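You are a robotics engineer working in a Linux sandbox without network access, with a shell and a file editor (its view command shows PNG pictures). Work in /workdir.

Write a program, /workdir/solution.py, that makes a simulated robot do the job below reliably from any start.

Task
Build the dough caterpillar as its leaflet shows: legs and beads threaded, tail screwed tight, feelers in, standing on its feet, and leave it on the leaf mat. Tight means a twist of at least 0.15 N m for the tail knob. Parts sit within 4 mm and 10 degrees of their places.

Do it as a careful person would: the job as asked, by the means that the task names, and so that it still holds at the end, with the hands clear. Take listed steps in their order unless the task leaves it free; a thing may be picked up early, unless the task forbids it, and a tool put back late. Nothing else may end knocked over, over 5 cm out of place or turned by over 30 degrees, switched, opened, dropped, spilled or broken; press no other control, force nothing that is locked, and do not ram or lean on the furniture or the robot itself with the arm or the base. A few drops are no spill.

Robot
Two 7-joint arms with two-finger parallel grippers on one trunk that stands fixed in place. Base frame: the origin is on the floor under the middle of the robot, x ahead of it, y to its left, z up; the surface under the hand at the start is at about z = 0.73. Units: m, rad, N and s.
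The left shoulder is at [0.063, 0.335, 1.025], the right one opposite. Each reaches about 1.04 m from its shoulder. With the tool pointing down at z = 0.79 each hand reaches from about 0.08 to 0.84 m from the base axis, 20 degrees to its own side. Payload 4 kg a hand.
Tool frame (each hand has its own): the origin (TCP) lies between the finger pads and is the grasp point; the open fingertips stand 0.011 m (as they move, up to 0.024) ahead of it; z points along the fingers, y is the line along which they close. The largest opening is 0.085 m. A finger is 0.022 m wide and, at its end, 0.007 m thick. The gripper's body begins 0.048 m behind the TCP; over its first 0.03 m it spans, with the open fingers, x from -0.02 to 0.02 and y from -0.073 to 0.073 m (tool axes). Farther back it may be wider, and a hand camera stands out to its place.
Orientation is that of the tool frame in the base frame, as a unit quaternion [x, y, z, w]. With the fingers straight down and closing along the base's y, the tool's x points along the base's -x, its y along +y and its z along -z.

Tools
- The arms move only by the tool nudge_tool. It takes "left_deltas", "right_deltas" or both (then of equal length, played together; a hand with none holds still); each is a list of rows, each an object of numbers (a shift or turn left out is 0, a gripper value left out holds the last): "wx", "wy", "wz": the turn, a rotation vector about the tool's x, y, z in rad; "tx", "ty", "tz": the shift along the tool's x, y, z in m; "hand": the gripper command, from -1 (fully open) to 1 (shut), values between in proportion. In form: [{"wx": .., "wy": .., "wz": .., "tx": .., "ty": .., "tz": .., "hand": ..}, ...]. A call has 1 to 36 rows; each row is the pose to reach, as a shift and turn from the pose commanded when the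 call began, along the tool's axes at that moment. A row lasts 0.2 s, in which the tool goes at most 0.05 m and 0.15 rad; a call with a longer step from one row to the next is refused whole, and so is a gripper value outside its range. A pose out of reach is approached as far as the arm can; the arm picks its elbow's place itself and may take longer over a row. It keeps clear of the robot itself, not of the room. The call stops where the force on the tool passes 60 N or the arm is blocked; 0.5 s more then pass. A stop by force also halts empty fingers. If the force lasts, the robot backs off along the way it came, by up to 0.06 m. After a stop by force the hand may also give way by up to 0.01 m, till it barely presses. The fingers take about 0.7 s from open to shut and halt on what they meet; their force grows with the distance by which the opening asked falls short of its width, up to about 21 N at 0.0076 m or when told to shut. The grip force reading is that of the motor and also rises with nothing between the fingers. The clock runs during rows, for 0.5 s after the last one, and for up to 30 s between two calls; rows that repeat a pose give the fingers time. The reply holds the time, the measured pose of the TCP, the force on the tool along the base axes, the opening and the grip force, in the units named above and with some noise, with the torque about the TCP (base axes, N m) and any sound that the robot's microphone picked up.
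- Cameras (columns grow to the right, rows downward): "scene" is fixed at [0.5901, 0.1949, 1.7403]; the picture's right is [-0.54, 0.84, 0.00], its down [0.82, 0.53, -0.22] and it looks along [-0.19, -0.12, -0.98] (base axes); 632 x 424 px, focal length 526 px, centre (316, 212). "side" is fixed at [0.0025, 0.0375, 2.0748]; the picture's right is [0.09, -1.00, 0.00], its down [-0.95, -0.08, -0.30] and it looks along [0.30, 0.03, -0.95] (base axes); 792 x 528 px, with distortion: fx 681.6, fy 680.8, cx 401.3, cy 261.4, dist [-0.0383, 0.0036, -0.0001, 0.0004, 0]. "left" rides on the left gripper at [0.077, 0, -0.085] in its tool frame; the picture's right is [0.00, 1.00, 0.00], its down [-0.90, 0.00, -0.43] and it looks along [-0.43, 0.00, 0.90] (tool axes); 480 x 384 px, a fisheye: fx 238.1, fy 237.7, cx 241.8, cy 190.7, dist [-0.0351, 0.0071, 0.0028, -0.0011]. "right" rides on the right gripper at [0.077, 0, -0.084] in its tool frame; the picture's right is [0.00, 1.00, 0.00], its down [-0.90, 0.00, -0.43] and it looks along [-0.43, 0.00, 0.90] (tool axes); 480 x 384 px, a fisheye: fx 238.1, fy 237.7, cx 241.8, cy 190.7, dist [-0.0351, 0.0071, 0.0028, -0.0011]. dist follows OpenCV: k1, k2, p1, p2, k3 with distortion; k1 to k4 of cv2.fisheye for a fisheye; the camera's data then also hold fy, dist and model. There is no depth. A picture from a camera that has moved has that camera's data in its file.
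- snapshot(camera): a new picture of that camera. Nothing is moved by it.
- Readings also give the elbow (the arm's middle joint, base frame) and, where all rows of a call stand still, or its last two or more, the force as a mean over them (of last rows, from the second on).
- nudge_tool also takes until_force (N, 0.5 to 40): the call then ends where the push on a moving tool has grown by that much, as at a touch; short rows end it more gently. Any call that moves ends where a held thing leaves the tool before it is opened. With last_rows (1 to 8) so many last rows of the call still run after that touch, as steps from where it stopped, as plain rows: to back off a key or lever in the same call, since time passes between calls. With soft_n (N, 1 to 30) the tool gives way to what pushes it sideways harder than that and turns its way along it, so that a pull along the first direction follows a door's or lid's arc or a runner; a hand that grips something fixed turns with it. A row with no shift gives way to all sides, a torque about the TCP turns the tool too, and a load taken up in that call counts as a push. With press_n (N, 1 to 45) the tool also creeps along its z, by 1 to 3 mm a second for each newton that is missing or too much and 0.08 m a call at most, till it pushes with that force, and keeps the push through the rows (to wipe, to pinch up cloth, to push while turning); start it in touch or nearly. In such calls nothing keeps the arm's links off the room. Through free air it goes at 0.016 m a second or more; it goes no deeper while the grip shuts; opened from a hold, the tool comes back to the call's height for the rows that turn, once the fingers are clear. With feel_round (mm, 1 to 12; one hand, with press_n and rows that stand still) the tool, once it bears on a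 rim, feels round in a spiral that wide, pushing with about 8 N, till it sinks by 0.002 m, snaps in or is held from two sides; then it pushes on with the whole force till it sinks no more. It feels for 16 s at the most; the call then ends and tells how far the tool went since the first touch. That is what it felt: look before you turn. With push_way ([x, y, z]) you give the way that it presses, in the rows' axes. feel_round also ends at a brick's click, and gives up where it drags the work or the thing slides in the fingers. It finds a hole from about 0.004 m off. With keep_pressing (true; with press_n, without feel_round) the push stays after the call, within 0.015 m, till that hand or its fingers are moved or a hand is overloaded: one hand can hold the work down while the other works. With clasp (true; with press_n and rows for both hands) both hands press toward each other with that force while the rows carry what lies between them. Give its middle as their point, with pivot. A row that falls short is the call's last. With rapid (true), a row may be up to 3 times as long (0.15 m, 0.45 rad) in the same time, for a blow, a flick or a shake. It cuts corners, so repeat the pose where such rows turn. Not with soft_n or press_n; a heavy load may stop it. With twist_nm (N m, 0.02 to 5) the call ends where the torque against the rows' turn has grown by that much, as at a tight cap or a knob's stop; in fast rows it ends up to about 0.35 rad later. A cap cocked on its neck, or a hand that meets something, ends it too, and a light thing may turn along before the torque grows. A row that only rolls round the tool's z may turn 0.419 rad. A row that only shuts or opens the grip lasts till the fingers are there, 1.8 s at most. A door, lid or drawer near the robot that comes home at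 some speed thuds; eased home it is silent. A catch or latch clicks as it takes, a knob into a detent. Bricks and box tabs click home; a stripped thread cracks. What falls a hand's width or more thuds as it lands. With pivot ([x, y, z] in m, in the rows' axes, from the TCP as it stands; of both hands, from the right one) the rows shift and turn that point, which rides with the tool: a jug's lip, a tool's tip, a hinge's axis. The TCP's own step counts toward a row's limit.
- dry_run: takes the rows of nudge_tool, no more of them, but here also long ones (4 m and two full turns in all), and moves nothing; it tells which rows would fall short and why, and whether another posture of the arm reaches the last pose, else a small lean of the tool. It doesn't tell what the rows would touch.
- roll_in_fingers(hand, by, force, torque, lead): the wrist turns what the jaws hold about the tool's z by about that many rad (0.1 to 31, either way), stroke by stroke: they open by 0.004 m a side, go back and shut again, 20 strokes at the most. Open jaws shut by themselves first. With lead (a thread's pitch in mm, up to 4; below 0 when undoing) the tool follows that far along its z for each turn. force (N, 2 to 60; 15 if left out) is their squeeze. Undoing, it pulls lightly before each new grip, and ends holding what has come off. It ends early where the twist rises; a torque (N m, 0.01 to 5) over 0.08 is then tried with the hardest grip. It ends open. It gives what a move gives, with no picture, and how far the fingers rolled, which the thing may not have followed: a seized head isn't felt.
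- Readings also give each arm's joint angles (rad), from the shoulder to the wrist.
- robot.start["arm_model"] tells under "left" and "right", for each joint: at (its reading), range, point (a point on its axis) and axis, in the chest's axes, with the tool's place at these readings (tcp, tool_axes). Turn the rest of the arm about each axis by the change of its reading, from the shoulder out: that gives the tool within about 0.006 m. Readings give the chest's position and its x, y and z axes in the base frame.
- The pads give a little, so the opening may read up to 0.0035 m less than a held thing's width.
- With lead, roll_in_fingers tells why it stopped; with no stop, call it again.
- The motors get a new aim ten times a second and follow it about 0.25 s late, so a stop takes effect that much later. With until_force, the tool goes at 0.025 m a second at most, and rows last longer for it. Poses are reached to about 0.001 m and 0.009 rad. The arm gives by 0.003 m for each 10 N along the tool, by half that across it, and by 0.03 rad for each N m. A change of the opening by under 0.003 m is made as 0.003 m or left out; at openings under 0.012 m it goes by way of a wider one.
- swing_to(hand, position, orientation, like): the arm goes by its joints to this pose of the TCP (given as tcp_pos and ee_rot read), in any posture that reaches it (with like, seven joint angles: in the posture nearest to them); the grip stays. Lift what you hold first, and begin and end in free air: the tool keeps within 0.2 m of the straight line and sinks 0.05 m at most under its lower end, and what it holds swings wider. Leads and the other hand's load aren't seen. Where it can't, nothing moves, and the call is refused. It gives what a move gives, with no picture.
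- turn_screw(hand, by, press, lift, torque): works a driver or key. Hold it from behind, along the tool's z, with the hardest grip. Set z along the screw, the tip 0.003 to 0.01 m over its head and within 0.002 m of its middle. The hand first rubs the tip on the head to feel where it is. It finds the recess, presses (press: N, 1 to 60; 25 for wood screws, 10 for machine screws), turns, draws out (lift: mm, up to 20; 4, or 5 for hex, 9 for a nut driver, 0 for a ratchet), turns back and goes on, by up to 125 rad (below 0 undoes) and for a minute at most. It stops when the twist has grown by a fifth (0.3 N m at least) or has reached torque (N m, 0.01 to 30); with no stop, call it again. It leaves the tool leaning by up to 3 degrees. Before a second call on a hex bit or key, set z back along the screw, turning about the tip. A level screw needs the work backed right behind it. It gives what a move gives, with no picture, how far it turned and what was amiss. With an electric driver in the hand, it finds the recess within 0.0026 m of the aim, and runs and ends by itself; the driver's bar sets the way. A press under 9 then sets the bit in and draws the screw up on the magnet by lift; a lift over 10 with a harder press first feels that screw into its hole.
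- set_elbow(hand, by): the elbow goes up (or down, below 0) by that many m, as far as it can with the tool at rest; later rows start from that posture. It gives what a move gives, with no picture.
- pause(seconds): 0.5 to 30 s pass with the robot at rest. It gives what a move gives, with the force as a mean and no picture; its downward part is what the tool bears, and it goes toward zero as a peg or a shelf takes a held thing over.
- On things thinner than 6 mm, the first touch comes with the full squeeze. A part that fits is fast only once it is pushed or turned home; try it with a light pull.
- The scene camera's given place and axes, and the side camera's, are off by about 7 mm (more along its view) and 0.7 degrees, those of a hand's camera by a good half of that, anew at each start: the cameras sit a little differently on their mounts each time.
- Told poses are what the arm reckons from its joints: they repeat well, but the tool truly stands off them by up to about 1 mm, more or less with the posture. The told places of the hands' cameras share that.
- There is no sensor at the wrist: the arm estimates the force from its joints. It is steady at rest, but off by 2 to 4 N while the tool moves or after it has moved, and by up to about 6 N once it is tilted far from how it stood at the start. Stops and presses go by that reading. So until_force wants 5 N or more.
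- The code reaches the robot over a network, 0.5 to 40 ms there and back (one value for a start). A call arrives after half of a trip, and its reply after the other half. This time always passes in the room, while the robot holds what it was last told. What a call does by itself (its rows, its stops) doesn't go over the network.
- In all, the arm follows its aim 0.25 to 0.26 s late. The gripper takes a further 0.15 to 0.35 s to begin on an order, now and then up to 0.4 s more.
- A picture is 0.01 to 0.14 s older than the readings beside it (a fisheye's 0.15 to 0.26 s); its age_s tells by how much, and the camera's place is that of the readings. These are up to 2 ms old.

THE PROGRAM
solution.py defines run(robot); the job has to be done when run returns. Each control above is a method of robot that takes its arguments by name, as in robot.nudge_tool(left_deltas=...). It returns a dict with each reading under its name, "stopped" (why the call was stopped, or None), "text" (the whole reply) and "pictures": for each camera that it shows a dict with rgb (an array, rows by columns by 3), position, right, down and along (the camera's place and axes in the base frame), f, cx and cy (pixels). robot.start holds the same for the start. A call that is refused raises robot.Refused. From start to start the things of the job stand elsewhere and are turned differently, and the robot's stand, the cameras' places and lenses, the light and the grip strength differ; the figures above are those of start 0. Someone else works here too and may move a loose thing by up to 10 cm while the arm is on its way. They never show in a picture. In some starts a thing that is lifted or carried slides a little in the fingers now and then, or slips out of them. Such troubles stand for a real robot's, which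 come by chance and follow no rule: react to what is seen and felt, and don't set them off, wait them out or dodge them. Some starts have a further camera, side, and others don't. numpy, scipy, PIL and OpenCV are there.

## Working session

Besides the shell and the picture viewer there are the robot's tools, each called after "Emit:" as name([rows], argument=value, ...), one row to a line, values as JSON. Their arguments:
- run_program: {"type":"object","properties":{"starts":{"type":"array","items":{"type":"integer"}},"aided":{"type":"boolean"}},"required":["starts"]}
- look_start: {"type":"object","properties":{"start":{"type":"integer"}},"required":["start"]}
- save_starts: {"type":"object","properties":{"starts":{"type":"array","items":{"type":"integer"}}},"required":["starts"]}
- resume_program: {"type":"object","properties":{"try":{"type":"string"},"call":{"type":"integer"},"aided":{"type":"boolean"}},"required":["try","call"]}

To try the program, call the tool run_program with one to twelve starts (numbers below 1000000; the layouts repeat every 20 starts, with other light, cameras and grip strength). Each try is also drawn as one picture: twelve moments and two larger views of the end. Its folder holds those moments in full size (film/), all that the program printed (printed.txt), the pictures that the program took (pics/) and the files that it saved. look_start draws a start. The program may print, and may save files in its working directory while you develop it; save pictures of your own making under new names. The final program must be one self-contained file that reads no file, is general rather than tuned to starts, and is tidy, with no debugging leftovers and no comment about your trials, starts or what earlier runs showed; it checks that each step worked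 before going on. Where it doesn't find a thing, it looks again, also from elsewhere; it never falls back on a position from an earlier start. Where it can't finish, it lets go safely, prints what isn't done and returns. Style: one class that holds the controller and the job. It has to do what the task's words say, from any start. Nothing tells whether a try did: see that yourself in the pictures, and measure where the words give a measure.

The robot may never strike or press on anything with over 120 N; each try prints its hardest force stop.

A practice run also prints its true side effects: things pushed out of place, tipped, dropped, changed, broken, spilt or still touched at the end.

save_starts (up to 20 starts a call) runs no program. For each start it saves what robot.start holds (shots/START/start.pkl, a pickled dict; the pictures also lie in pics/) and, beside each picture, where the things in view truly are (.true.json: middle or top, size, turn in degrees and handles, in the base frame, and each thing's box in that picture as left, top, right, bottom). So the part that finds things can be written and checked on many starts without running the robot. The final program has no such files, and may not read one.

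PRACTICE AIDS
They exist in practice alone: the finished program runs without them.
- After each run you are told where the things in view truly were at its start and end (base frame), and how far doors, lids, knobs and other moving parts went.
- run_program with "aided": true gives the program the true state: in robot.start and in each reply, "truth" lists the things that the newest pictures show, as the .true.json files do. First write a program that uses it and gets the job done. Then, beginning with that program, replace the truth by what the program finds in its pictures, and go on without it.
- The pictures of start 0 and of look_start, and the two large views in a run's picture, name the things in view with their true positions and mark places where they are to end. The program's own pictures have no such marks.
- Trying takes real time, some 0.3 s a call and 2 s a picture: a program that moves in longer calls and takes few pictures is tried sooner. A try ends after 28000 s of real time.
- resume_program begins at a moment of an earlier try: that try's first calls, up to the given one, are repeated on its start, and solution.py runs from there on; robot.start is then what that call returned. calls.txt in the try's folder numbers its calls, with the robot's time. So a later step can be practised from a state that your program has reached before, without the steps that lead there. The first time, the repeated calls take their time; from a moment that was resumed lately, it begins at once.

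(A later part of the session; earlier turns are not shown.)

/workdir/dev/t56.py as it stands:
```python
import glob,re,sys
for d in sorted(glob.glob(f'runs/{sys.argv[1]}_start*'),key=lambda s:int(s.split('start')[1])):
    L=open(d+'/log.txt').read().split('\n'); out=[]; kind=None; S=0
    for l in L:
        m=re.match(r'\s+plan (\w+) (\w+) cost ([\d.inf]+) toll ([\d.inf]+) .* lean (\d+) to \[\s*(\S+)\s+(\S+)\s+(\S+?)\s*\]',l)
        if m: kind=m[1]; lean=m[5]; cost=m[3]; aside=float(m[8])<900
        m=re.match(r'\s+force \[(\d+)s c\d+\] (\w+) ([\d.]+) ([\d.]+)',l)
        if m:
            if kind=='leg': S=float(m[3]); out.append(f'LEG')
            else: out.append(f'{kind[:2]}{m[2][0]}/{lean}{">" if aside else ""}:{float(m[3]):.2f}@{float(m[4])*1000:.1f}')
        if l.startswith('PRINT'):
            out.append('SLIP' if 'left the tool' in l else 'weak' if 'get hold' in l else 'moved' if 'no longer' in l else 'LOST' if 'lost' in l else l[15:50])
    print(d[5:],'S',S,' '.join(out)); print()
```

```bash
cd /workdir; grep -h "##" runs/054_start*/log.txt | cut -c1-260 | head -50
```

```text
## 0.039200000000000006 blue 39.4/1.1>40.1/1.6 39.4/1.7!>39.4/1.4 40.1/1.2>40.1/1.7 39.1/1.9>39.1/1.9 39.4/1.4>39.4/1.3 39.1/4.4>39.4/1.3 40.1/1.6>39.1/1.7
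## 0.039200000000000006 blue 40.1/2.0>40.1/1.8 38.8/17.0>39.4/1.3 39.4/1.2>39.4/0.8 39.1/1.7!>39.1/0.8 39.4/0.8>39.4/0.6 39.4/0.7>39.4/0.8 39.4/1.8!>39.1/1.4
## 0.039200000000000006 orange 40.1/1.3>40.1/1.7 39.4/1.3>39.4/1.4 40.1/0.9>40.1/1.4 39.1/1.4>39.1/1.7 39.4/1.6>39.4/1.4 39.4/1.9!>39.4/1.7 39.4/1.7>40.1/1.5
## 0.039200000000000006 red 40.1/2.0>40.1/1.8 39.4/1.7>39.4/1.8 40.1/1.6>40.1/1.7 39.4/1.3>39.4/1.7 40.1/1.1>40.1/1.4 39.4/0.8>39.4/1.6 40.1/1.7>40.5/1.5
## 0.039200000000000006 blue 40.8/0.1!>36.9/2.3 38.4/1.4>38.4/1.3 38.0/2.0>38.0/1.4 38.4/2.3>38.0/1.5 39.2/0.8>39.2/1.4 38.0/1.8>38.0/1.6 39.2/1.3>39.2/0.9
## 0.039200000000000006 blue 39.2/2.5>39.2/2.4 39.6/2.0>39.6/2.2 37.6/4.5>37.6/4.2 38.8/3.2>38.8/2.8 38.0/3.0>38.4/3.3 38.0/3.7>38.0/4.0 37.6/3.2>38.0/4.1
## 0.039200000000000006 orange 40.0/0.8!>39.6/1.0 39.2/1.1!>39.2/0.9 39.2/0.5>39.2/0.7 38.4/1.0>38.4/1.2 38.0/1.6>38.0/1.5 39.2/1.8>39.2/1.0 38.4/2.5>38.0/1.6
## 0.039200000000000006 orange 38.0/3.6>38.0/3.7 37.2/3.8>37.6/4.2 38.0/3.2>38.0/3.4 39.6/2.0>39.6/2.1 38.0/3.1>38.0/3.4 39.2/0.8!>39.2/0.9 39.2/0.8>39.6/1.2
## 0.039200000000000006 red 38.0/2.7>38.0/3.4 39.6/0.0!>40.0/0.8 39.2/0.8>39.2/0.4 39.2/1.3>39.2/0.8 38.0/1.7>38.0/1.6 39.2/1.1>39.2/0.9 39.2/0.9>39.2/0.6
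## 0.0385 blue 38.8/1.8>39.1/2.0 38.8/3.4>38.4/2.7 39.1/1.9>39.1/2.1 38.8/2.8>38.8/2.4 42.2/0.5!>38.4/2.4 38.8/2.4>38.8/1.9 38.4/2.4>38.4/2.3
## 0.0385 blue 39.1/1.9>39.1/2.6 39.1/2.2>39.1/2.4 38.8/2.3>38.8/2.2 39.1/2.6!>39.1/2.1 38.4/2.9>38.4/3.1 39.1/2.4>39.1/2.5 38.4/3.3>38.4/2.9
## 0.0385 orange 39.1/2.4>39.1/2.3 38.8/3.0>38.8/2.3 39.5/2.5>39.5/2.0 39.1/2.7>39.1/2.0 38.8/2.3>38.8/2.9 39.1/2.1>39.1/2.2 38.8/0.1!>39.1/0.8
## 0.0385 orange 39.1/2.1>39.1/2.1 38.8/1.7!>38.8/1.3 38.8/1.2>39.1/1.1 38.4/0.9>38.4/1.7 38.8/1.2>38.8/1.4 39.1/0.8>39.1/1.2 38.4/1.2>38.4/1.6
## 0.0385 red 38.0/3.8>38.0/3.6 39.5/2.5>39.5/2.5 39.1/2.8>39.1/2.9 38.0/3.7>38.0/3.9 38.8/3.0>38.8/2.8 39.1/2.7>39.5/2.7 39.1/3.0>39.1/2.4
## 0.0385 blue 39.3/2.3>39.3/2.4 39.6/0.8!>39.3/0.4 38.7/1.1>38.7/1.1 39.3/1.6>39.3/1.1 38.4/1.8>38.1/1.2 38.1/1.4>38.1/1.7 38.7/2.2>38.4/1.5
## 0.0385 blue 39.3/1.8>39.3/2.1 39.3/1.4!>38.7/1.5 38.7/1.2!>38.7/1.3 33.3/0.0>38.7/0.7 38.7/0.1!>39.3/0.9 38.4/0.9>38.4/0.8 38.7/0.8>38.7/0.9
## 0.0385 orange 39.3/3.3>39.3/2.6 39.3/2.5>39.3/2.3 38.4/4.0>38.4/3.1 39.3/1.8!>39.3/1.3 38.4/3.2>38.1/1.9 38.4/2.1>38.4/1.9 38.7/1.5>38.7/1.3
## 0.0385 orange 39.3/2.7>39.3/2.4 39.3/2.9>39.3/2.1 38.7/3.4>38.7/2.5 39.6/2.6>39.6/2.2 39.3/2.3>39.3/1.8 38.7/2.3>38.7/2.6 39.6/2.3>39.6/1.8
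## 0.0385 red 39.6/3.1>39.6/2.6 39.3/2.3>39.3/2.6 39.6/0.7!>39.6/0.6 39.3/1.5>38.7/1.1 38.7/0.8>38.7/1.0 39.3/1.5>38.7/1.0 39.3/1.5>39.3/1.0
## 0.0385 blue 38.7/2.0>38.7/2.2 38.0/2.7>38.0/3.0 37.7/2.5>37.7/3.3 38.7/1.3>39.3/2.1 37.2/2.9>37.2/2.9 38.7/2.2>38.7/2.5 37.7/2.2>37.7/2.9
## 0.0385 blue 38.7/2.0>38.7/2.0 38.0/0.1!>38.5/0.7 38.5/0.4>38.5/1.0 38.7/0.4>38.7/0.6 38.7/1.0>38.7/0.7 38.7/0.6>39.3/0.5 39.3/0.6>39.3/0.7
## 0.0385 orange 38.7/2.1>38.7/1.9 38.7/0.1!>38.7/0.8 39.3/0.4>38.7/0.3 39.3/0.4>39.3/0.4 39.3/0.4>39.3/0.4 38.5/0.6>38.5/0.4 38.7/0.6>38.7/0.8
## 0.0385 orange 39.3/0.9!>38.7/1.1 37.7/1.6>37.7/1.6 38.7/0.8>38.7/1.1 37.7/1.8>37.7/1.6 38.7/0.2>38.7/0.7 37.2/0.8>37.2/1.9 37.2/0.9>37.2/1.4
## 0.0385 red 38.7/2.6>38.7/2.0 37.7/3.5>37.7/3.2 36.9/4.0>36.9/4.2 37.2/3.7>37.2/3.6 38.7/0.8!>38.5/1.2 38.7/1.4>38.7/1.2 37.2/1.7>37.2/1.4
## 0.0385 blue 39.6/2.9>39.6/2.4 39.6/2.8>39.6/2.0 34.8/11.7>39.6/1.1 38.4/2.2>38.4/1.8 39.3/1.9>39.3/1.4 39.6/0.6!>38.4/1.7 39.3/1.4>39.3/1.0
## 0.0385 blue 39.6/2.4>39.3/1.8 39.6/3.1>39.3/2.0 39.3/1.8>39.3/2.1 39.9/1.8!>39.6/1.2 39.3/1.8>39.3/1.3 39.3/1.5>38.7/1.5 39.6/2.0!>39.3/0.9
## 0.0385 orange 39.9/1.3!>39.6/0.8 39.3/1.9>39.3/1.0 39.6/0.6!>39.3/0.6 39.3/1.5>38.7/0.9 38.4/1.7>38.4/1.1 38.7/1.4>38.7/1.2 38.4/1.8>38.1/1.2
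## 0.0385 orange 42.0/0.2!>39.3/1.9 39.9/1.1!>38.4/2.0 39.3/2.0>39.3/1.4 39.6/1.3!>39.6/1.0 39.6/2.1>39.3/1.5 39.3/1.6>38.7/1.5 36.9/15.9>39.6/1.3
## 0.0385 red 39.6/2.3>39.6/2.1 39.6/2.1>39.3/2.0 39.6/2.6>39.3/1.9 39.6/2.6>39.3/1.8 39.6/3.1>39.3/1.6 39.3/2.6>39.3/2.1 39.6/2.4>39.3/2.0
## 0.039200000000000006 blue 40.0/2.0>40.0/1.2 40.0/2.2>39.6/1.7 40.0/1.8!>40.0/1.3 39.6/1.5>39.6/1.8 34.8/10.0>40.0/0.9 39.6/2.1>39.6/1.2 40.0/1.1>40.0/0.8
## 0.039200000000000006 blue 40.4/1.5>40.4/2.0 40.4/1.4>40.4/2.0 40.4/2.3>40.4/1.8 40.4/1.6>40.4/1.7 40.0/2.3>40.0/2.1 40.0/2.0>40.0/2.1 40.0/1.8>40.0/2.0
## 0.039200000000000006 orange 40.0/1.3>40.0/1.7 39.6/1.3>39.6/1.4 40.0/1.4>40.0/1.3 40.0/1.7>39.6/1.6 40.0/2.1>39.6/1.2 40.0/1.4>39.6/2.6 39.3/1.9>39.3/1.0
## 0.039200000000000006 orange 40.0/2.5>40.0/1.9 39.6/4.1>39.3/2.5 39.6/1.8>39.6/2.1 40.4/2.0>40.0/1.5 40.4/2.9>40.0/2.1 40.0/2.6>40.0/1.8 40.4/3.7>40.0/1.5
## 0.039200000000000006 red 40.4/1.1>40.4/1.7 40.4/1.5>40.4/1.7 40.4/2.6>40.0/1.6 40.0/2.1>40.0/1.8 40.0/1.9>40.0/1.9 40.0/3.1>39.6/1.8 38.4/3.4>40.0/1.5
## 0.039200000000000006 blue 40.0/0.7!>39.6/0.5 38.3/1.9>38.3/1.4 38.9/2.0>38.9/0.9 38.3/1.7>38.3/1.3 38.9/1.5>38.3/1.3 38.3/1.7>38.3/1.3 38.3/2.0>38.3/1.3
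## 0.039200000000000006 blue 40.0/1.1!>40.0/0.7 39.6/1.8>39.6/1.4 39.6/1.0!>39.6/0.8 39.2/2.1>39.2/1.3 39.6/1.9>39.6/1.4 38.9/1.3>38.9/1.3 39.2/1.8>38.9/1.2
## 0.039200000000000006 orange 40.0/2.3>40.0/2.0 38.0/4.1>38.0/3.3 40.0/3.0>40.0/2.1 40.0/1.2!>40.0/1.2 39.6/2.7>39.6/1.6 39.6/1.0!>39.6/1.3 38.9/3.5>38.3/2.2
## 0.039200000000000006 orange 40.3/0.7!>40.0/0.7 39.6/1.3>39.6/1.0 38.9/1.4>38.9/1.6 39.2/1.3>39.2/1.2 39.6/1.2>39.6/1.2 38.9/1.1>38.9/1.3 38.9/2.0>38.9/1.9
## 0.039200000000000006 red 40.0/2.2>40.0/1.9 38.9/3.1>38.9/2.9 39.2/2.4>39.2/2.6 40.0/2.2>40.0/2.2 38.9/2.8>38.9/2.8 40.3/0.7!>40.0/0.7 39.6/0.9>39.6/0.9
## 0.039200000000000006 blue 40.1/1.3>40.1/1.8 39.5/2.6>39.5/1.7 40.1/1.9>40.1/1.8 39.5/2.6>39.5/2.2 40.1/2.0!>40.1/2.1 38.0/0.0>40.1/1.0 39.5/1.9>39.1/1.2
## 0.039200000000000006 blue 40.1/1.4>40.1/2.0 39.5/2.2>39.5/1.8 40.1/1.5>39.5/1.7 40.1/1.3>40.1/1.4 39.5/2.0>39.5/1.6 40.1/1.7>40.1/1.7 38.8/3.1>38.8/1.9
## 0.039200000000000006 orange 40.1/1.4>40.1/1.8 39.5/1.6>39.5/2.1 40.1/1.4>39.5/1.8 40.1/1.5>39.1/1.8 39.5/2.1>39.5/1.9 39.5/1.8!>39.5/1.6 40.1/1.5>39.5/1.4
## 0.039200000000000006 orange 40.1/1.5>40.1/1.5 38.8/2.3>38.8/2.0 38.8/2.7>38.8/2.0 39.5/1.7!>39.5/1.3 40.1/1.4>40.1/1.5 38.8/1.8>38.8/2.2 39.1/3.3>38.8/2.1
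## 0.039200000000000006 red 40.1/2.2>40.1/1.9 39.5/2.4>39.5/2.2 40.1/2.5>40.1/1.7 40.1/1.8!>40.1/2.0 39.5/2.4>39.5/2.5 40.1/5.0>39.1/0.7 39.5/0.2>39.5/0.8
## 0.0385 blue 38.9/2.5>38.9/1.9 39.3/1.8!>38.9/1.6 46.8/1.3!>39.3/1.6 38.4/2.6>38.4/2.0 38.9/2.4>38.9/2.0 38.9/2.3!>38.9/1.6 39.3/1.4>39.3/1.2
## 0.0385 blue 39.3/2.0>39.3/2.5 33.6/0.1>39.3/0.6 38.9/0.0!>39.3/0.3 38.9/0.0!>38.9/0.7 39.3/0.9>39.3/0.4 39.3/0.6>39.3/0.6 38.4/0.2>38.4/0.4
## 0.0385 orange 39.3/2.6>39.3/2.1 38.4/2.6>38.4/2.5 39.3/2.0>39.3/1.7 38.4/2.6>38.4/2.5 38.4/1.6>38.4/1.9 39.3/2.1>39.3/1.9 38.0/2.5>38.0/2.6
## 0.0385 orange 38.9/0.1!>38.9/1.0 38.9/0.2!>38.4/0.4 38.9/0.7>38.9/1.0 32.3/11.8>39.3/0.9 37.2/1.7>37.2/1.5 38.4/1.5>38.4/1.4 38.9/1.1>38.9/1.7
## 0.0385 red 31.9/12.6>38.9/0.6 38.9/0.2>38.9/0.3 37.2/2.1>37.2/1.3 37.2/1.2>37.2/1.2 38.9/1.6>38.9/1.7 38.9/1.2>38.9/0.6 34.9/20.5>39.3/1.2
```

```bash
cd /workdir; grep -h "##" runs/03[1-3]_start*/log.txt | cut -c1-330; cat dev/x32.py; grep -n "ASKS" -r dev/*.py | head
```

```text
  ## blue 43 gripped [44s c29] w 0.0437 F 0.6
  ## blue 43 1s [46s c30] w 0.0437 F 0.4
  ## blue 43 4s [50s c31] w 0.0437 F 1.0
  ## blue 43 lifted [51s c32] w 0.0437 F 0.3
  ## blue 43 20s [72s c35] w 0.0437 F 0.3
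  ## blue 43 down [75s c39] w 0.0437 F 0.4
  ## orange 41 gripped [139s c72] w 0.0415 F 1.3
  ## orange 41 1s [141s c73] w 0.0412 F 1.3
  ## orange 41 4s [144s c74] w 0.0412 F 1.1
  ## orange 41 lifted [146s c75] w 0.0412 F 1.1
  ## orange 41 20s [167s c78] w 0.0412 F 0.9
  ## orange 41 down [170s c82] w 0.0412 F 0.1
  ## orange 40 gripped [214s c104] w 0.0412 F 1.9
  ## orange 40 1s [216s c105] w 0.0403 F 1.3
  ## orange 40 4s [220s c106] w 0.0403 F 1.6
  ## blue 43 gripped [44s c29] w 0.0435 F 1.0
  ## blue 43 1s [46s c30] w 0.0435 F 0.6
  ## blue 43 4s [49s c31] w 0.0435 F 0.3
  ## blue 43 lifted [50s c32] w 0.0435 F 0.6
  ## blue 43 20s [72s c35] w 0.0435 F 1.3
  ## blue 43 down [75s c39] w 0.0435 F 0.3
  ## blue 42 gripped [114s c59] w 0.0401 F 13.9
  ## blue 42 1s [116s c60] w 0.0422 F 0.6
  ## blue 42 4s [119s c61] w 0.0422 F 0.4
  ## orange 41 gripped [148s c77] w 0.0415 F 1.3
  ## orange 41 1s [149s c78] w 0.0415 F 0.8
  ## orange 41 4s [153s c79] w 0.0415 F 1.2
  ## orange 41 lifted [154s c80] w 0.0415 F 1.0
  ## orange 41 20s [176s c83] w 0.0415 F 0.6
  ## orange 41 down [179s c87] w 0.0415 F 0.7
  ## orange 40 gripped [224s c108] w 0.0401 F 2.1
  ## orange 40 1s [225s c109] w 0.0401 F 2.8
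  ## orange 40 4s [229s c110] w 0.0401 F 2.8
  ## orange 40 lifted [230s c111] w 0.0401 F 1.6
  ## orange 40 20s [251s c114] w 0.0401 F 1.9
  ## orange 40 down [255s c118] w 0.0401 F 2.4
  ## red 38 gripped [293s c138] w 0.0367 F 13.8
  ## red 38 1s [295s c139] w 0.0384 F 2.7
  ## red 38 4s [298s c140] w 0.0381 F 2.0
  ## red 38 lifted [299s c141] w 0.0381 F 1.8
  ## red 38 20s [321s c144] w 0.0381 F 1.5
  ## red 38 down [324s c148] w 0.0381 F 1.8
  ## blue calls (47, 40.5) 2.2s 47.3/0.0 41.1/2.1 | 40.8/0.7 up 40.8/1.2
  ## blue calls (47, 40.5) 2.4s 46.9/0.0 40.5/1.5 | 40.5/1.2 up 40.5/0.5
  ## blue calls (47, 40.5) 2.3s 47.3/0.1 40.8/1.5 | 40.8/0.8 up 40.5/0.9
  ## blue calls (47, 40.5) 2.4s 47.6/0.0 40.8/1.2 | 40.8/1.0 up 41.1/1.1
  ## orange rows (56, 50, 47, 43.8, 40.5) 2.9s 41.1/4.2! | 41.1/1.0 up 41.1/0.7
  ## orange rows (56, 50, 47, 43.8, 40.5) 2.1s 40.5/1.3 | 40.5/1.1 up 40.5/1.2
  ## orange rows (56, 50, 47, 43.8, 40.5) 1.9s 40.8/2.1 | 40.5/1.6 up 40.5/1.8
  ## orange rows (56, 50, 47, 43.8, 40.5) 1.9s 40.8/2.1 | 40.5/1.3 up 40.5/1.0
  ## orange calls (46.4, 43.2, 40) 4.3s 46.9/0.0 43.2/0.6 40.8/0.6! | 40.8/0.8 up 40.8/0.5
  ## orange calls (46.4, 43.2, 40) 3.9s 46.2/0.0 43.5/0.0 40.1/1.3 | 40.1/1.0 up 40.1/2.0
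  ## orange calls (46.4, 43.2, 40) 3.8s 46.9/0.1 43.2/0.0 39.1/2.0 | 39.1/2.1 up 39.1/1.7
  ## orange calls (46.4, 43.2, 40) 4.0s 46.9/0.1 43.2/0.4 41.1/0.9! | 40.8/1.1 up 40.8/0.6
  ## red calls (40.5,) 1.3s 40.1/1.6 | 40.1/1.7 up 40.1/0.9
  ## red calls (40.5,) 2.0s 41.1/1.0! | 40.8/1.1 up 40.8/1.1
  ## red calls (40.5,) 1.4s 40.5/2.0 | 40.5/1.1 up 40.1/1.5
  ## red calls (40.5,) 1.3s 40.8/1.8 | 40.8/1.3 up 40.8/1.0
  ## blue calls (47, 44, 40.8) 3.6s 47.2/0.1 44.4/0.0 34.0/10.2 | 40.8/0.9
  ## blue calls (47, 40.5) 3.2s 47.2/0.0 41.3/0.6! | 40.8/0.1 up 40.8/1.0
  ## blue calls (47, 40.5) 2.4s 46.7/0.0 39.6/1.2 | 39.6/0.8 up 39.6/1.2
  ## blue calls (47, 40.5) 2.0s 47.6/0.0 39.6/1.5 | 39.6/1.2 up 39.6/0.9
  ## blue calls (47, 40.5) 2.5s 47.6/0.2 39.6/1.1 | 39.6/1.7 up 39.2/1.0
  ## orange calls (46.4, 43.2, 40) 3.2s 46.4/0.0 43.6/0.4 38.4/3.6 | 38.4/3.7 up 38.4/3.5
  ## orange calls (46.4, 43.2, 40) 3.4s 46.0/0.0 43.2/0.7 38.4/3.1 | 38.4/3.8 up 38.4/2.8
  ## orange calls (46.4, 43.2, 40) 3.8s 46.0/0.1 43.2/0.5 48.0/1.0! | 40.4/1.7 up 40.4/2.2
  ## orange calls (46.4, 43.2, 40) 4.2s 46.0/0.1 43.6/0.6 40.4/1.0! | 40.4/1.2 up 40.4/1.3
  ## red calls (40.5,) 1.1s 40.8/1.5 | 40.8/1.7 up 40.8/1.7
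  ## red calls (40.5,) 1.1s 38.8/16.4 | 40.8/0.7
  ## blue calls (47, 40.5) 2.1s 47.1/0.0 41.1/2.2 | 41.1/1.0 up 40.8/1.2
  ## blue calls (47, 40.5) 3.0s 46.8/0.1 41.1/0.8 | 41.1/0.7 up 40.8/1.7
  ## blue calls (47, 40.5) 3.1s 46.8/0.0 41.1/1.0! | 41.1/1.0 up 41.1/1.0
  ## blue calls (47, 40.5) 2.1s 47.1/0.0 41.1/2.5 | 40.8/1.5 up 40.5/1.2
  ## orange rows (56, 50, 47, 43.8, 40.5) 2.1s 41.1/2.0 | 40.8/0.9 up 40.8/0.6
  ## orange rows (56, 50, 47, 43.8, 40.5) 2.1s 40.8/2.4 | 40.8/1.6 up 40.5/1.2
  ## orange rows (56, 50, 47, 43.8, 40.5) 2.1s 40.8/2.3 | 40.8/1.4 up 40.5/1.0
  ## orange rows (56, 50, 47, 43.8, 40.5) 2.0s 40.8/2.7 | 40.8/1.1 up 40.5/1.2
  ## orange calls (46.4, 43.2, 40) 3.2s 46.5/0.0 43.5/1.1 40.8/2.4 | 40.5/2.0 up 40.5/1.0
  ## orange calls (46.4, 43.2, 40) 3.7s 46.5/0.0 43.5/0.8 40.8/2.3 | 40.5/2.0 up 40.5/1.6
  ## orange calls (46.4, 43.2, 40) 3.5s 46.5/0.0 43.5/0.5 40.5/1.9 | 40.5/2.0 up 40.5/1.8
  ## orange calls (46.4, 43.2, 40) 3.7s 46.5/0.0 43.5/0.2 40.8/2.2 | 40.5/1.1 up 40.5/1.7
  ## red calls (40.5,) 1.3s 40.8/1.4 | 40.8/1.2 up 40.8/0.8
  ## red calls (40.5,) 2.6s 44.4/0.1! | 41.1/0.8 up 41.1/0.7
  ## red calls (40.5,) 1.1s 40.8/1.3 | 40.8/0.9 up 40.8/1.0
  ## red calls (40.5,) 1.1s 41.1/1.2 | 41.1/1.0 up 41.1/1.1
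  ## blue push 41.5 41.1/0.0 42.2/1.3 [2.2, -0.6, 0.2] up 42.2/1.6
  ## blue push 41.5 42.2/0.0 49.0/1.3 [2.0, -0.1, -2.8] up 42.5/1.2
  ## blue push 41.5 41.5/0.1 42.2/1.2 [1.7, -1.3, 1.1] up 42.5/1.0
  ## blue push 41.5 42.2/0.0 50.3/1.8 [1.7, 0.2, 0.1] up 42.8/1.1
  ## blue push 41.5 41.1/0.0 42.2/1.4 [2.3, -0.8, 0.2] up 41.5/0.1
  ## orange moving 40.5 41.1/2.0 40.8/1.3 40.8/0.8 40.8/1.2 up 40.8/0.9
  ## orange moving 40.5 40.5/1.3 40.1/1.4 40.1/1.3 40.1/1.2 up 40.1/1.3
  ## orange moving 40.5 40.8/2.5 40.5/1.3 40.5/1.1 40.5/1.2 up 40.5/0.8
  ## orange moving 40.5 40.8/1.6 40.8/0.8 40.8/1.3 40.8/0.5 up 40.8/0.8
  ## orange moving 40.5 40.1/1.3 40.1/1.2 40.1/1.1 40.1/1.3 up 40.1/1.2
  ## orange push 41 41.1/0.1 41.1/1.6 [-1.5, 0.8, 0.5] up 41.1/1.0
  ## orange push 41 41.1/0.0 42.2/0.6 [-2.3, 0.3, -1.5] up 42.2/0.2
  ## orange push 41 40.8/0.0 42.2/2.7 [-0.8, 0.3, 2.0] up 41.5/0.7
  ## orange push 41 41.1/0.0 41.1/1.5 [-0.7, 1.3, 1.2] up 41.1/0.9
  ## orange push 41 40.8/0.0 41.5/2.0 [-0.8, 1.0, 1.5] up 41.5/0.5
  ## red moving 41.5 42.2/1.6 41.5/0.9 41.5/1.3 41.5/1.2 up 41.5/0.8
  ## red moving 41.5 41.5/0.0! 41.5/0.8 41.5/0.3 41.5/0.9 up 41.5/0.8
  ## red moving 41.5 42.2/0.6 42.2/0.5 42.2/0.4 42.2/0.4 up 42.2/0.2
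  ## red moving 41.5 39.4/15.6 42.2/0.2 42.5/0.6 42.5/0.5
  ## blue moving 40.5 40.8/1.3 40.8/1.7 40.8/1.1 40.8/1.7 up 40.8/1.6
  ## blue moving 40.5 39.2/2.5 39.2/2.5 39.2/2.4 39.2/2.2 up 39.2/2.5
  ## blue moving 40.5 40.4/0.0! 40.8/0.4 40.8/0.7 40.8/0.2 up 40.8/0.2
  ## blue moving 40.5 40.8/0.8 40.8/1.0 40.8/0.7 40.8/0.5 up 40.8/0.4
  ## blue moving 40.5 41.3/0.5 41.3/0.3 41.3/0.7 41.3/0.4 up 41.3/1.0
  ## blue push 41.5 41.3/0.1 42.0/3.7 [1.9, -0.3, 4.9] up 41.6/0.8
  ## blue push 41.5 41.6/0.1 39.2/2.8 [0.4, -1.6, 5.0] up 42.3/0.0
  ## blue push 41.5 41.3/0.0 41.6/1.3 [-1.0, -0.1, 7.1] up 42.0/0.9
  ## blue push 41.5 41.6/0.1 42.0/1.3 [1.3, -2.8, 3.0] up 42.0/1.1
  ## blue push 41.5 42.0/0.0 42.3/1.4 [-0.8, -2.3, 5.6] up 42.0/0.7
  ## orange moving 40.5 36.0/17.4 40.8/1.0 40.8/0.2 40.8/1.6
  ## red moving 41.5 41.6/0.9 41.6/1.2 41.6/1.0 41.6/0.5 up 41.6/0.5
  ## red moving 41.5 40.4/2.4 40.4/1.3 40.4/2.0 40.4/1.5 up 40.4/1.7
  ## red moving 41.5 41.6/0.7 41.6/1.4 41.6/0.9 41.6/0.7 up 41.6/0.6
  ## red moving 41.5 40.8/2.1 40.8/1.4 40.4/1.3 40.4/0.4 up 40.4/1.4
  ## red moving 41.5 40.8/1.6 40.8/1.7 40.8/1.5 40.8/1.7 up 40.8/0.9
def run(robot):
    import time
    h='right'
    def order(a,**k):
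        t=order.t; r=robot.nudge_tool(right_deltas=[{'hand':1-2*a*MM/WIDE,**k}]); order.t=r['t']
        return f"{r[h+'_gripper_width']/MM:.1f}/{r[h+'_finger_force']}({r['t']-t:.1f})"
    order.t=0
    log(list(robot.dry_run(right_deltas=[{'tx':0.001}]).keys()))
    log([k for k in robot.snapshot(camera='right').keys()])
    for a in (40.5,43,41.5):
        out=[]
        for k in range(25): order(64); out.append(order(a))
        log(a,*out)
    out=[]
    for k in range(25): order(64,tx=0.0005); out.append(order(40.5,tx=-0.0005))
    log('moving',*out)
    for step in (0.5,1,1.5,2,2.5,-0.5,-1,-1.5,-2,-2.5):
        out=[]
        for k in range(4): order(64); out+=[order(43),order(43+step),'|']
        log('step',step,*out)
dev/x31.py:7:    for seq in ASKS:
dev/x31.py:17:    for (kind,pose),seq in zip(beads,ASKS):
```

```bash
cd /workdir; grep -n "squeezes" dev/src_051/b_shapes.py; ls runs | sed 's/_start.*//' | sort -u | tail -22 | tr '\n' ' '; for r in 041 042 044 045 046 047 048 049 050 051; do python3 dev/t56.py $r 2>/dev/null | grep -v '^$' | cut -c1-330; done
```

```text
103:    the opening with which the fingers come, the squeezes that they may be told to shut to, and
114:                        patch=(25, 65), opening=48, squeezes=[0], gripped=25),
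116:                         patch=(24, 50), opening=55, squeezes=[0], gripped=28),
118:                           patch=(9, 23), opening=35, squeezes=[9], gripped=11),
121:                            patch=(32, 68), opening=64, squeezes=[41, 40], gripped=37)
034 035 036 037 038 039 040 041 042 043 044 045 046 047 048 049 050 051 052 053 054 055 046_start6 S 0 
047_start11 S 0 
050_start6 S 0 
051_start6 S 0 
```

```bash
cd /workdir; for d in runs/03[4-9]_* runs/04* runs/05[0-2]_*; do [ -f $d/log.txt ] || continue; echo -n "$(basename $d): "; grep -E "^\s+(force|grip) |PRINT" $d/log.txt | grep -E "0\.04[01]|0\.039|0\.038|PRINT" | sed -E 's/\[[0-9]+s c[0-9]+\]//; s/ +/ /g; s/(left|right) //; s/PRINT Setback: //' | cut -c1-45 | tr '\n' '|' | cut -c1-700; echo; done
```

```text
034_start11: 
035_start11: 
035_start13: 
036_start11:  grip run 0.0411 -> 0.0425 2.0| grip run 0.0411 -> 0.0425 1.4| grip run 0.0411 -> 0.0428 0.0| grip run 0.0411 -> 0.0428 0.1| grip run 0.0411 -> 0.0428 0.0| grip run 0.0411 -> 0.0428 0.1| grip run 0.0411 -> 0.0428 0.1| grip run 0.0411 -> 0.0428 0.2| grip run 0.0411 -> 0.0428 0.1| grip run 0.0411 -> 0.0428 0.1| grip run 0.0411 -> 0.0428 0.1| grip run 0.0411 -> 0.0425 0.7|

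036_start13:  grip run 0.0411 -> 0.0432 0.0| grip run 0.0411 -> 0.0432 0.0| grip run 0.0411 -> 0.0432 0.0| grip run 0.0411 -> 0.0432 0.1| grip run 0.0411 -> 0.0432 0.0| grip run 0.0411 -> 0.0428 0.1| grip run 0.0411 -> 0.0428 0.0| grip run 0.0411 -> 0.0428 0.1| grip run 0.0411 -> 0.0428 0.0| grip run 0.0411 -> 0.0428 0.0| grip run 0.0411 -> 0.0428 0.0| grip run 0.0411 -> 0.0428 0.0| grip run 0.0411 -> 0.0428 0.1| grip run 0.0411 -> 0.0423 0.0| grip run 0.0411 -> 0.0428 0.1| grip run 0.0411 -> 0.0428 0.0| grip run 0.0411 -> 0.0428 0.0| grip run 0.0411 -> 0.0428 0.0| grip run 0.0411 -> 0.0428 0.1| grip run 0.0411 -> 0.0428 0.1| grip run 0.0411 -> 0.0428 0.0| grip run 0.0411 -> 0.0428 0.0| grip run 0.0411 -

036_start2:  grip run 0.0411 -> 0.0417 0.0| grip run 0.0411 -> 0.0417 0.0| grip run 0.0411 -> 0.0429 0.1| grip run 0.0411 -> 0.0429 0.1| grip run 0.0411 -> 0.0429 0.0| grip run 0.0411 -> 0.0429 0.0| grip run 0.0411 -> 0.0429 0.0| grip run 0.0411 -> 0.0429 0.0| grip run 0.0411 -> 0.0429 0.1| grip run 0.0411 -> 0.0429 0.0| grip run 0.0411 -> 0.0429 0.1| grip run 0.0411 -> 0.0417 1.5| grip run 0.0411 -> 0.0417 1.8| grip run 0.0411 -> 0.0417 1.8| grip run 0.0411 -> 0.0417 1.2| grip run 0.0411 -> 0.0417 2.2| grip run 0.0411 -> 0.0417 1.7| grip run 0.0411 -> 0.0417 1.8| grip run 0.0411 -> 0.0417 1.0| grip run 0.0411 -> 0.0417 1.8| grip run 0.0411 -> 0.0417 1.5| grip run 0.0411 -> 0.0417 2.1| grip run 0.0411 -

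036_start9:  grip run 0.0411 -> 0.0429 0.1| grip run 0.0411 -> 0.0429 0.1| grip run 0.0411 -> 0.0429 0.0| grip run 0.0411 -> 0.0429 0.0| grip run 0.0411 -> 0.0429 0.0| grip run 0.0411 -> 0.0429 0.1| grip run 0.0411 -> 0.0429 0.1| grip run 0.0411 -> 0.0429 0.0| grip run 0.0411 -> 0.0429 0.1| grip run 0.0411 -> 0.0429 0.1| grip run 0.0411 -> 0.0429 0.0| grip run 0.0411 -> 0.0429 0.1| grip run 0.0411 -> 0.0429 0.0| grip run 0.0411 -> 0.0429 0.1| grip run 0.0411 -> 0.0429 0.0| grip run 0.0411 -> 0.0429 0.0| grip run 0.0411 -> 0.042 0.7| grip run 0.0411 -> 0.0423 0.0| grip run 0.0411 -> 0.042 0.3| grip run 0.0411 -> 0.042 0.1| grip run 0.0411 -> 0.042 0.2|

037_start13: 
037_start9: 
038_start12: 
038_start13: 
039_start10: 
039_start13: 
040_start10:  force 0.97 0.0412| force 0.7 0.0412| force 0.6 0.0403|the hand doesn't get hold of its part.| force 1.6 0.0399| force 1.33 0.0412| grip pick_up 0.041 -> 0.0416 1.8| force 1.13 0.0416| force 1.4 0.0412|PRINT The caterpillar is built and stands on |

040_start11:  force 0.8 0.0415|stopped in row 1 (hand): the held thing left | force 1.27 0.0408| force 1.67 0.0408| force 0.8 0.0415| force 1.2 0.0405| force 1.07 0.0411|PRINT The caterpillar is built and stands on |

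040_start12:  force 1.07 0.0411| force 0.77 0.0411|stopped in row 3 (hand): the held thing left | grip pick_up 0.041 -> 0.0513 1.2| force 1.07 0.0411|stopped in row 1 (hand): the held thing left |the orange is no longer where it was.| force 0.57 0.0405|the hand doesn't get hold of its part.| force 1.0 0.0415| force 1.03 0.0415|stopped in row 4 (hand): the held thing left |

040_start13:  force 1.33 0.0413| force 1.63 0.0404|the hand fell short.| force 1.7 0.0408| force 1.83 0.0404| force 1.87 0.0408|PRINT The caterpillar is built and stands on |

040_start3:  force 1.37 0.0412| grip pick_up 0.041 -> 0.0416 1.2| force 0.87 0.0416|stopped in row 4 (hand): the held thing left | force 1.27 0.0401|stopped in row 25 (hand): the held thing left|the hand fell short.| force 1.13 0.0412| force 0.67 0.0412| grip pick_up 0.04 -> 0.0409 1.5| force 1.3 0.0409| grip pick_up 0.041 -> 0.0448 0.2| force 0.67 0.0409| force 0.83 0.0401|stopped in row 2 (hand): the held thing left | grip pick_up 0.041 -> 0.0416 1.0| force 0.93 0.0416|stopped in row 1 (hand): the held thing left |

040_start6:  force 1.43 0.0407| force 1.53 0.0403| force 1.27 0.0403| force 1.3 0.0399| force 1.3 0.0399|

040_start8:  force 1.57 0.0413| grip pick_up 0.041 -> 0.0416 1.0| force 1.27 0.0416| force 0.87 0.0413| force 1.2 0.0413| grip pick_up 0.041 -> 0.0416 1.1| force 0.9 0.0416|PRINT The caterpillar is built and stands on |

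040_start9: 
046_start6: 
047_start11: 
050_start6: 
051_start6: 
052_start13: PRINT The caterpillar is built and stands on |
```

```bash
cd /workdir; cp dev/src_053/* src/; grep -n "plan feeler" runs/053_start34/log.txt | head -3; awk '/plan feeler/{f=1} f' runs/053_start34/log.txt | grep -v "look [0-9]" | cut -c1-230 | sed -E 's/ +/ /g' | head -75
```

```text
359:    plan feeler left cost 0.6 toll 0.0 from [575.63 290.15] heading -81 lean 0 to [524.37 164.92 858.56] heading -90 
360:    plan feeler left cost 0.6 toll 0.0 from [575.63 290.15] heading -81 lean 0 to [524.37 164.92 858.56] heading -90 
385:    plan feeler left cost 1.8 toll 0.0 from [592.96 334.25] heading -141 lean 0 to [548.92 164.7  858.42] heading 180 
 plan feeler left cost 0.6 toll 0.0 from [575.63 290.15] heading -81 lean 0 to [524.37 164.92 858.56] heading -90 
 plan feeler left cost 0.6 toll 0.0 from [575.63 290.15] heading -81 lean 0 to [524.37 164.92 858.56] heading -90 
 find_parts feeler 1 views: [([592.6, 334.3], -111, 'up'), ([575.6, 289.3], 69, 'up')]
 fit pick_up score 0.51 shift [ 0.08 -0.06 -0.01] turn [ 0. -0. 0.] -> [575.99 288.01 786.61]
 grip [1065s c631] left pick_up 0.009 -> 0.0148 29.3
 force [1069s c635] left 29.27 0.0148
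 held 0.81 [0.2 0. 0.4 0. 0.1 0. ] change [-0. 0. -0. 0. 0.1 0. ] w 0.0148 true-est [0.33 1.12 0.11] tilt 0 yaw 60.0 vs -90
 held 0.85 [0.2 0. 0.4 0. 0.1 0. ] change [-0. -0. -0. 0. 0.1 0. ] w 0.0148 true-est [ 0.38 0.91 -0.76] tilt 0 yaw 60.0 vs -90
 fit find_holes score 0.66 shift [ 0.35 -0.15 0.21] turn [-0.01 0.01 -0.09] -> [536.07 163.54 765.97]
 fit find_holes score 0.53 shift [-0.15 -0. 0.07] turn [0. 0.63 0. ] -> [535.92 163.54 766.04]
 fit find_holes score 0.84 shift [ 0. -0.06 -0.1 ] turn [ 0. 0.14 -0. ] -> [535.92 163.48 765.94]
 held 0.67 [ 0.2 -0. 0.4 0. 0.1 0. ] change [ 0. -0. -0. -0. -0.1 -0. ] w 0.0148 true-est [-0.27 0.54 -0.47] tilt 0 yaw 60.0 vs -90
 held 0.84 [ 0.2 -0. 0.4 0. 0.1 0. ] change [0. 0. 0. 0. 0. 0.] w 0.0148 true-est [-0.09 0.63 -0.47] tilt 1 yaw 60.0 vs -90
 grip [1086s c651] left rest 0.0328 -> 0.0333 0.1
 has_feeler score 0.79 off [ 0.92 -1.01 0.01] cover [1. 1.] True
SURVEY [1094s c658] 12:51:26 count 9 body [536.29 163.62 765.79] -90.5 squared True tight True feelers [1] mat [535.5 41.5 -0.1] leaflet 0.09 next ['putting in the feelers']
 truth [('cater', [536, 51, 765], 172.0, 90), ('leg p', [536, 137, 756], 89.0, 90), ('leg p', [535, -27, 756], 90.0, 90), ('leg p', [536, 55, 756], 88.0, 90), ('tail ', [535, -84, 765], 0.0, 90)]
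 find_parts feeler 2 views: [([593.0, 334.2], -111, 'up')]
 plan feeler left cost 1.8 toll 0.0 from [592.96 334.25] heading -141 lean 0 to [548.92 164.7 858.42] heading 180 
 plan feeler left cost 1.8 toll 0.0 from [592.96 334.25] heading -141 lean 0 to [548.92 164.7 858.42] heading 180 
 find_parts feeler 1 views: [([592.4, 334.1], -111, 'up')]
 fit pick_up score 0.41 shift [-0.23 -0.26 0.04] turn [-0. -0. 0.01] -> [591.94 333.56 786.59]
 grip [1119s c668] left pick_up 0.009 -> 0.0148 27.6
 force [1123s c672] left 27.3 0.0148
 held 0.10 [ 0.1 0.4 0.4 0.7 -16.1 0.1] change [ 0.1 0.4 0.4 0.7 -16.1 0.1] w 0.0143 true-est [ 7.26 -1.66 -1.18] tilt 6 yaw 29.0 vs 180
 held 0.50 [ 0.2 0.2 0.5 0.7 -32. 0.2] change [ 0.2 -0.2 0.2 0. -15.8 0.2] w 0.0143 true-est [12.47 -1.32 0.35] tilt 16 yaw 30.0 vs 180
 fit find_holes score 0.62 shift [ 0.71 -0.37 0.09] turn [ 0.01 -0. -0.12] -> [537. 163.26 765.88]
 fit find_holes score 0.49 shift [ 0.17 -0.12 0.04] turn [-0.02 -1.74 -0. ] -> [537.18 163.14 765.92]
 fit find_holes score 0.70 shift [-0. -0.19 -0.05] turn [0. 0.16 0. ] -> [537.17 162.94 765.87]
 held 0.82 [ 0.2 0.2 0.5 0.7 -32. 0.2] change [-0. -0. -0. 0. -0. -0.] w 0.0143 true-est [12.44 -2.32 3.8 ] tilt 33 yaw 32.0 vs 179
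 held 0.81 [ 0.2 0.1 0.5 0.7 -32. 0.2] change [ 0. -0. -0. 0. 0. -0.] w 0.0143 true-est [12.24 -1.85 3.6 ] tilt 33 yaw 32.0 vs 179
 has_feeler score 0.74 off [ 1.29 -1.59 0.15] cover [1. 0.62] True
SURVEY [1150s c695] 12:52:44 count 9 body [535.92 163.83 765.74] -90.4 squared True tight True feelers [1] mat [535.5 41.5 -0.1] leaflet 0.09 next ['putting in the feelers']
 truth [('cater', [536, 51, 765], 173.0, 90), ('leg p', [536, 137, 756], 90.0, 90), ('leg p', [535, -27, 756], 91.0, 90), ('leg p', [536, 55, 756], 88.0, 90), ('tail ', [535, -84, 765], 0.0, 90)]
 find_parts feeler 2 views: [([695.9, 105.9], 107, 'LYING')]
 plan feeler left cost 219.6 toll 0.0 from [695.86 105.92] heading 107 lean 40 to [545.98 164.92 858.69] heading -90 
 plan feeler left cost 57.3 toll 0.0 from [355.54 81.88] heading -90 lean 45 to [545.98 164.92 858.69] heading -150 
 plan feeler left cost 4.2 toll 0.0 from [355.54 81.88] heading -135 lean 45 to [545.98 164.92 858.69] heading -150 
 plan feeler left cost 50.2 toll 0.0 from [355.54 81.88] heading 180 lean 45 to [545.98 164.92 858.69] heading -120 high
 plan feeler right cost 177.1 toll 0.0 from [ 375.14 -118.16] heading -90 lean 45 to [545.98 164.92 858.69] heading 90 high
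 plan feeler left cost 159.5 toll 0.0 from [ 375.14 -118.16] heading -135 lean 45 to [545.98 164.92 858.69] heading -150 
 plan feeler right cost 193.3 toll 0.0 from [ 375.14 -118.16] heading 180 lean 45 to [545.98 164.92 858.69] heading 90 
 plan feeler left cost 187.7 toll 4.2 from [695.86 105.92] heading -73 lean 5 to [355.54 81.88 812.5 ] heading 45 
 plan feeler left cost 187.7 toll 4.2 from [695.86 105.92] heading -73 lean 5 to [355.54 81.88 812.5 ] heading 45 
 plan feeler left cost 187.7 toll 4.2 from [695.86 105.92] heading -73 lean 5 to [355.54 81.88 812.5 ] heading 45 
PRINT [1150s c695] Setback: there is no safe way to take the feeler.
['build', 'add_feeler', 'bring', 'put_by', 'fetch']
 has_feeler score 0.29 off [-13.71 -0.47 0.11] cover [0.3 0.38] False
 has_feeler score 0.77 off [ 1.18 -1.59 0.17] cover [1. 0.62] True
SURVEY [1160s c699] 12:53:00 count 9 body [536.02 163.81 765.61] -90.4 squared False tight True feelers [1] mat [535.5 41.5 -0.1] leaflet 0.09 next ['putting in the feelers']
 truth [('cater', [536, 51, 765], 173.0, 90), ('leg p', [536, 137, 756], 90.0, 90), ('leg p', [535, -27, 756], 91.0, 90), ('leg p', [536, 55, 756], 88.0, 90), ('tail ', [535, -84, 765], 0.0, 90)]
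 find_parts feeler 2 views: [([695.8, 105.9], 106, 'LYING')]
 plan feeler left cost 219.7 toll 0.0 from [695.8 105.91] heading 106 lean 40 to [546.08 164.88 858.56] heading -90 
 plan feeler left cost 57.3 toll 0.0 from [355.54 81.88] heading -90 lean 45 to [546.08 164.88 858.56] heading -150 
 plan feeler left cost 4.2 toll 0.0 from [355.54 81.88] heading -135 lean 45 to [546.08 164.88 858.56] heading -150 
 plan feeler left cost 50.2 toll 0.0 from [355.54 81.88] heading 180 lean 45 to [546.08 164.88 858.56] heading -120 high
 plan feeler right cost 178.9 toll 0.0 from [ 375.14 -118.16] heading -90 lean 45 to [546.08 164.88 858.56] heading 90 high
 plan feeler left cost 159.5 toll 0.0 from [ 375.14 -118.16] heading -135 lean 45 to [546.08 164.88 858.56] heading -150 
 plan feeler right cost 195.2 toll 0.0 from [ 375.14 -118.16] heading 180 lean 45 to [546.08 164.88 858.56] heading 90 
 plan feeler left cost 187.6 toll 4.2 from [695.8 105.91] heading -74 lean 5 to [355.54 81.88 812.5 ] heading 45 
 plan feeler left cost 187.6 toll 4.2 from [695.8 105.91] heading -74 lean 5 to [355.54 81.88 812.5 ] heading 45 
 plan feeler left cost 187.6 toll 4.2 from [695.8 105.91] heading -74 lean 5 to [355.54 81.88 812.5 ] heading 45 
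PRINT [1160s c699] Setback: there is no safe way to take the feeler.
['build', 'add_feeler', 'bring', 'put_by', 'fetch']
 has_feeler score 0.25 off [-13.21 0.58 0.23] cover [0.2 0.25] False
 has_feeler score 0.74 off [ 1.21 -1.27 0.13] cover [1. 0.62] True
SURVEY [1170s c703] 12:53:18 count 9 body [536.01 163.68 765.53] -90.4 squared False tight True feelers [1] mat [535.5 41.5 -0.1] leaflet 0.09 next ['putting in the feelers']
 truth [('cater', [536, 51, 765], 173.0, 90), ('leg p', [536, 137, 756], 90.0, 90), ('leg p', [535, -27, 756], 91.0, 90), ('leg p', [536, 55, 756], 88.0, 90), ('tail ', [535, -84, 765], 0.0, 90)]
 find_parts feeler 2 views: [([695.9, 106.0], 106, 'LYING')]
 plan feeler left cost 220.0 toll 0.0 from [695.92 105.96] heading 106 lean 40 to [546.07 164.75 858.48] heading -90 
 plan feeler left cost 57.3 toll 0.0 from [355.54 81.88] heading -90 lean 45 to [546.07 164.75 858.48] heading -150 
 plan feeler left cost 4.2 toll 0.0 from [355.54 81.88] heading -135 lean 45 to [546.07 164.75 858.48] heading -150 
 plan feeler left cost 50.2 toll 0.0 from [355.54 81.88] heading 180 lean 45 to [546.07 164.75 858.48] heading -120 high
 plan feeler right cost 169.4 toll 0.0 from [ 375.14 -118.16] heading -90 lean 45 to [546.07 164.75 858.48] heading 90 high
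 plan feeler left cost 159.6 toll 0.0 from [ 375.14 -118.16] heading -135 lean 45 to [546.07 164.75 858.48] heading -150 
```

```bash
cd /workdir; grep -c ELBOW runs/053_start*/log.txt; grep -h ELBOW runs/053_start*/log.txt | sort -t, -k2 | awk '{print $4,$5,$6,$7}' | sort -k3 | tail -5; ls runs/053_start34 | head -30 | tr '\n' ' '
```

```text
runs/053_start12/log.txt:1
runs/053_start25/log.txt:10
runs/053_start27/log.txt:0
runs/053_start3/log.txt:0
runs/053_start34/log.txt:20
runs/053_start35/log.txt:1
runs/053_start36/log.txt:1
runs/053_start37/log.txt:21
runs/053_start38/log.txt:0
runs/053_start39/log.txt:0
runs/053_start6/log.txt:20
runs/053_start9/log.txt:21
roll<run_knob_down [0.35, 0.387, 1.3252]
roll<run_knob_down [0.3481, 0.387, 1.3258]
grip<grip [0.35, 0.387, 1.325]
roll<run_knob_down [0.3501, 0.388, 1.324]
roll<run_knob_down [0.3491, 0.3881, 1.3261]
calls.txt film film.png log.txt pics printed.txt snap_000_left_calibrate-survey.pkl snap_001_right_calibrate-survey.pkl snap_002_left_survey-survey.pkl snap_003_right_survey-survey.pkl snap_004_left_face_work-find_turn.pkl snap_005_right_face_work-take_from_side.pkl snap_006_left_survey-survey.pkl snap_007_right_survey-survey.pkl snap_008_left_face_work-find_turn.pkl snap_009_left_survey-survey.pkl snap_010_right_survey-survey.pkl snap_011_right_fetch-bring.pkl snap_012_right_pick_up-fetch.pkl snap_013_right_look_at_load-look_at_load.pkl snap_014_right_look_at_load-look_at_load.pkl snap_015_right_look_at_load-look_at_load.pkl snap_016_right_look_at_load-look_at_load.pkl snap_017_right_look_at_load-look_at_load.pkl snap_018_left_survey-survey.pkl snap_019_right_survey-survey.pkl snap_020_right_fetch-bring.pkl snap_021_right_pick_up-fetch.pkl snap_022_right_look_at_load-look_at_load.pkl snap_023_right_look_at_load-look_at_load.pkl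 
```

```bash
cd /workdir; grep -n "look [0-9]" runs/053_start34/log.txt | tail -22 | head -16 | cut -c1-100; sed -n '/^66[0-9]/,/^69[0-5]/p' runs/053_start34/calls.txt | cut -c1-140 | head -5; grep -E "^ *(67[2-9]|68[0-9]|69[0-2])\b" runs/053_start34/calls.txt | cut -c1-160
```

```text
354:    look 118 [1040s c619] left survey<survey
355:    look 119 [1042s c621] right survey<survey
361:    look 120 [1056s c625] left fetch<bring
363:    look 121 [1062s c629] left pick_up<fetch
367:    look 122 [1074s c639] left look_at_load<look_at_load
369:    look 123 [1076s c642] left look_at_load<look_at_load
374:    look 124 [1079s c645] left look_at_load<look_at_load
376:    look 125 [1083s c649] left look_at_load<look_at_load
379:    look 126 [1093s c656] left survey<survey
380:    look 127 [1094s c658] right survey<survey
387:    look 128 [1109s c662] left fetch<bring
389:    look 129 [1116s c666] left pick_up<fetch
393:    look 130 [1128s c676] left look_at_load<look_at_load
395:    look 131 [1130s c679] left look_at_load<look_at_load
400:    look 132 [1133s c682] left look_at_load<look_at_load
402:    look 133 [1137s c686] left look_at_load<look_at_load
660 1108.3 s nudge_tool
661 1109.3 s pause
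662 1109.3 s snapshot
663 1112.7 s nudge_tool
664 1114.8 s nudge_tool
672 1122.7 s pause
673 1125.2 s nudge_tool
674 1126.8 s nudge_tool
675 1127.8 s pause
676 1127.8 s snapshot
677 1129.4 s nudge_tool
678 1130.4 s pause
679 1130.4 s snapshot
680 1132.4 s nudge_tool
681 1133.4 s pause
682 1133.4 s snapshot
683 1134.2 s nudge_tool
684 1136.1 s nudge_tool
685 1137.1 s pause
686 1137.2 s snapshot
687 1139.0 s nudge_tool
688 1140.1 s nudge_tool
689 1142.8 s nudge_tool
690 1146.8 s nudge_tool
691 1148.3 s nudge_tool
692 1149.3 s pause
```

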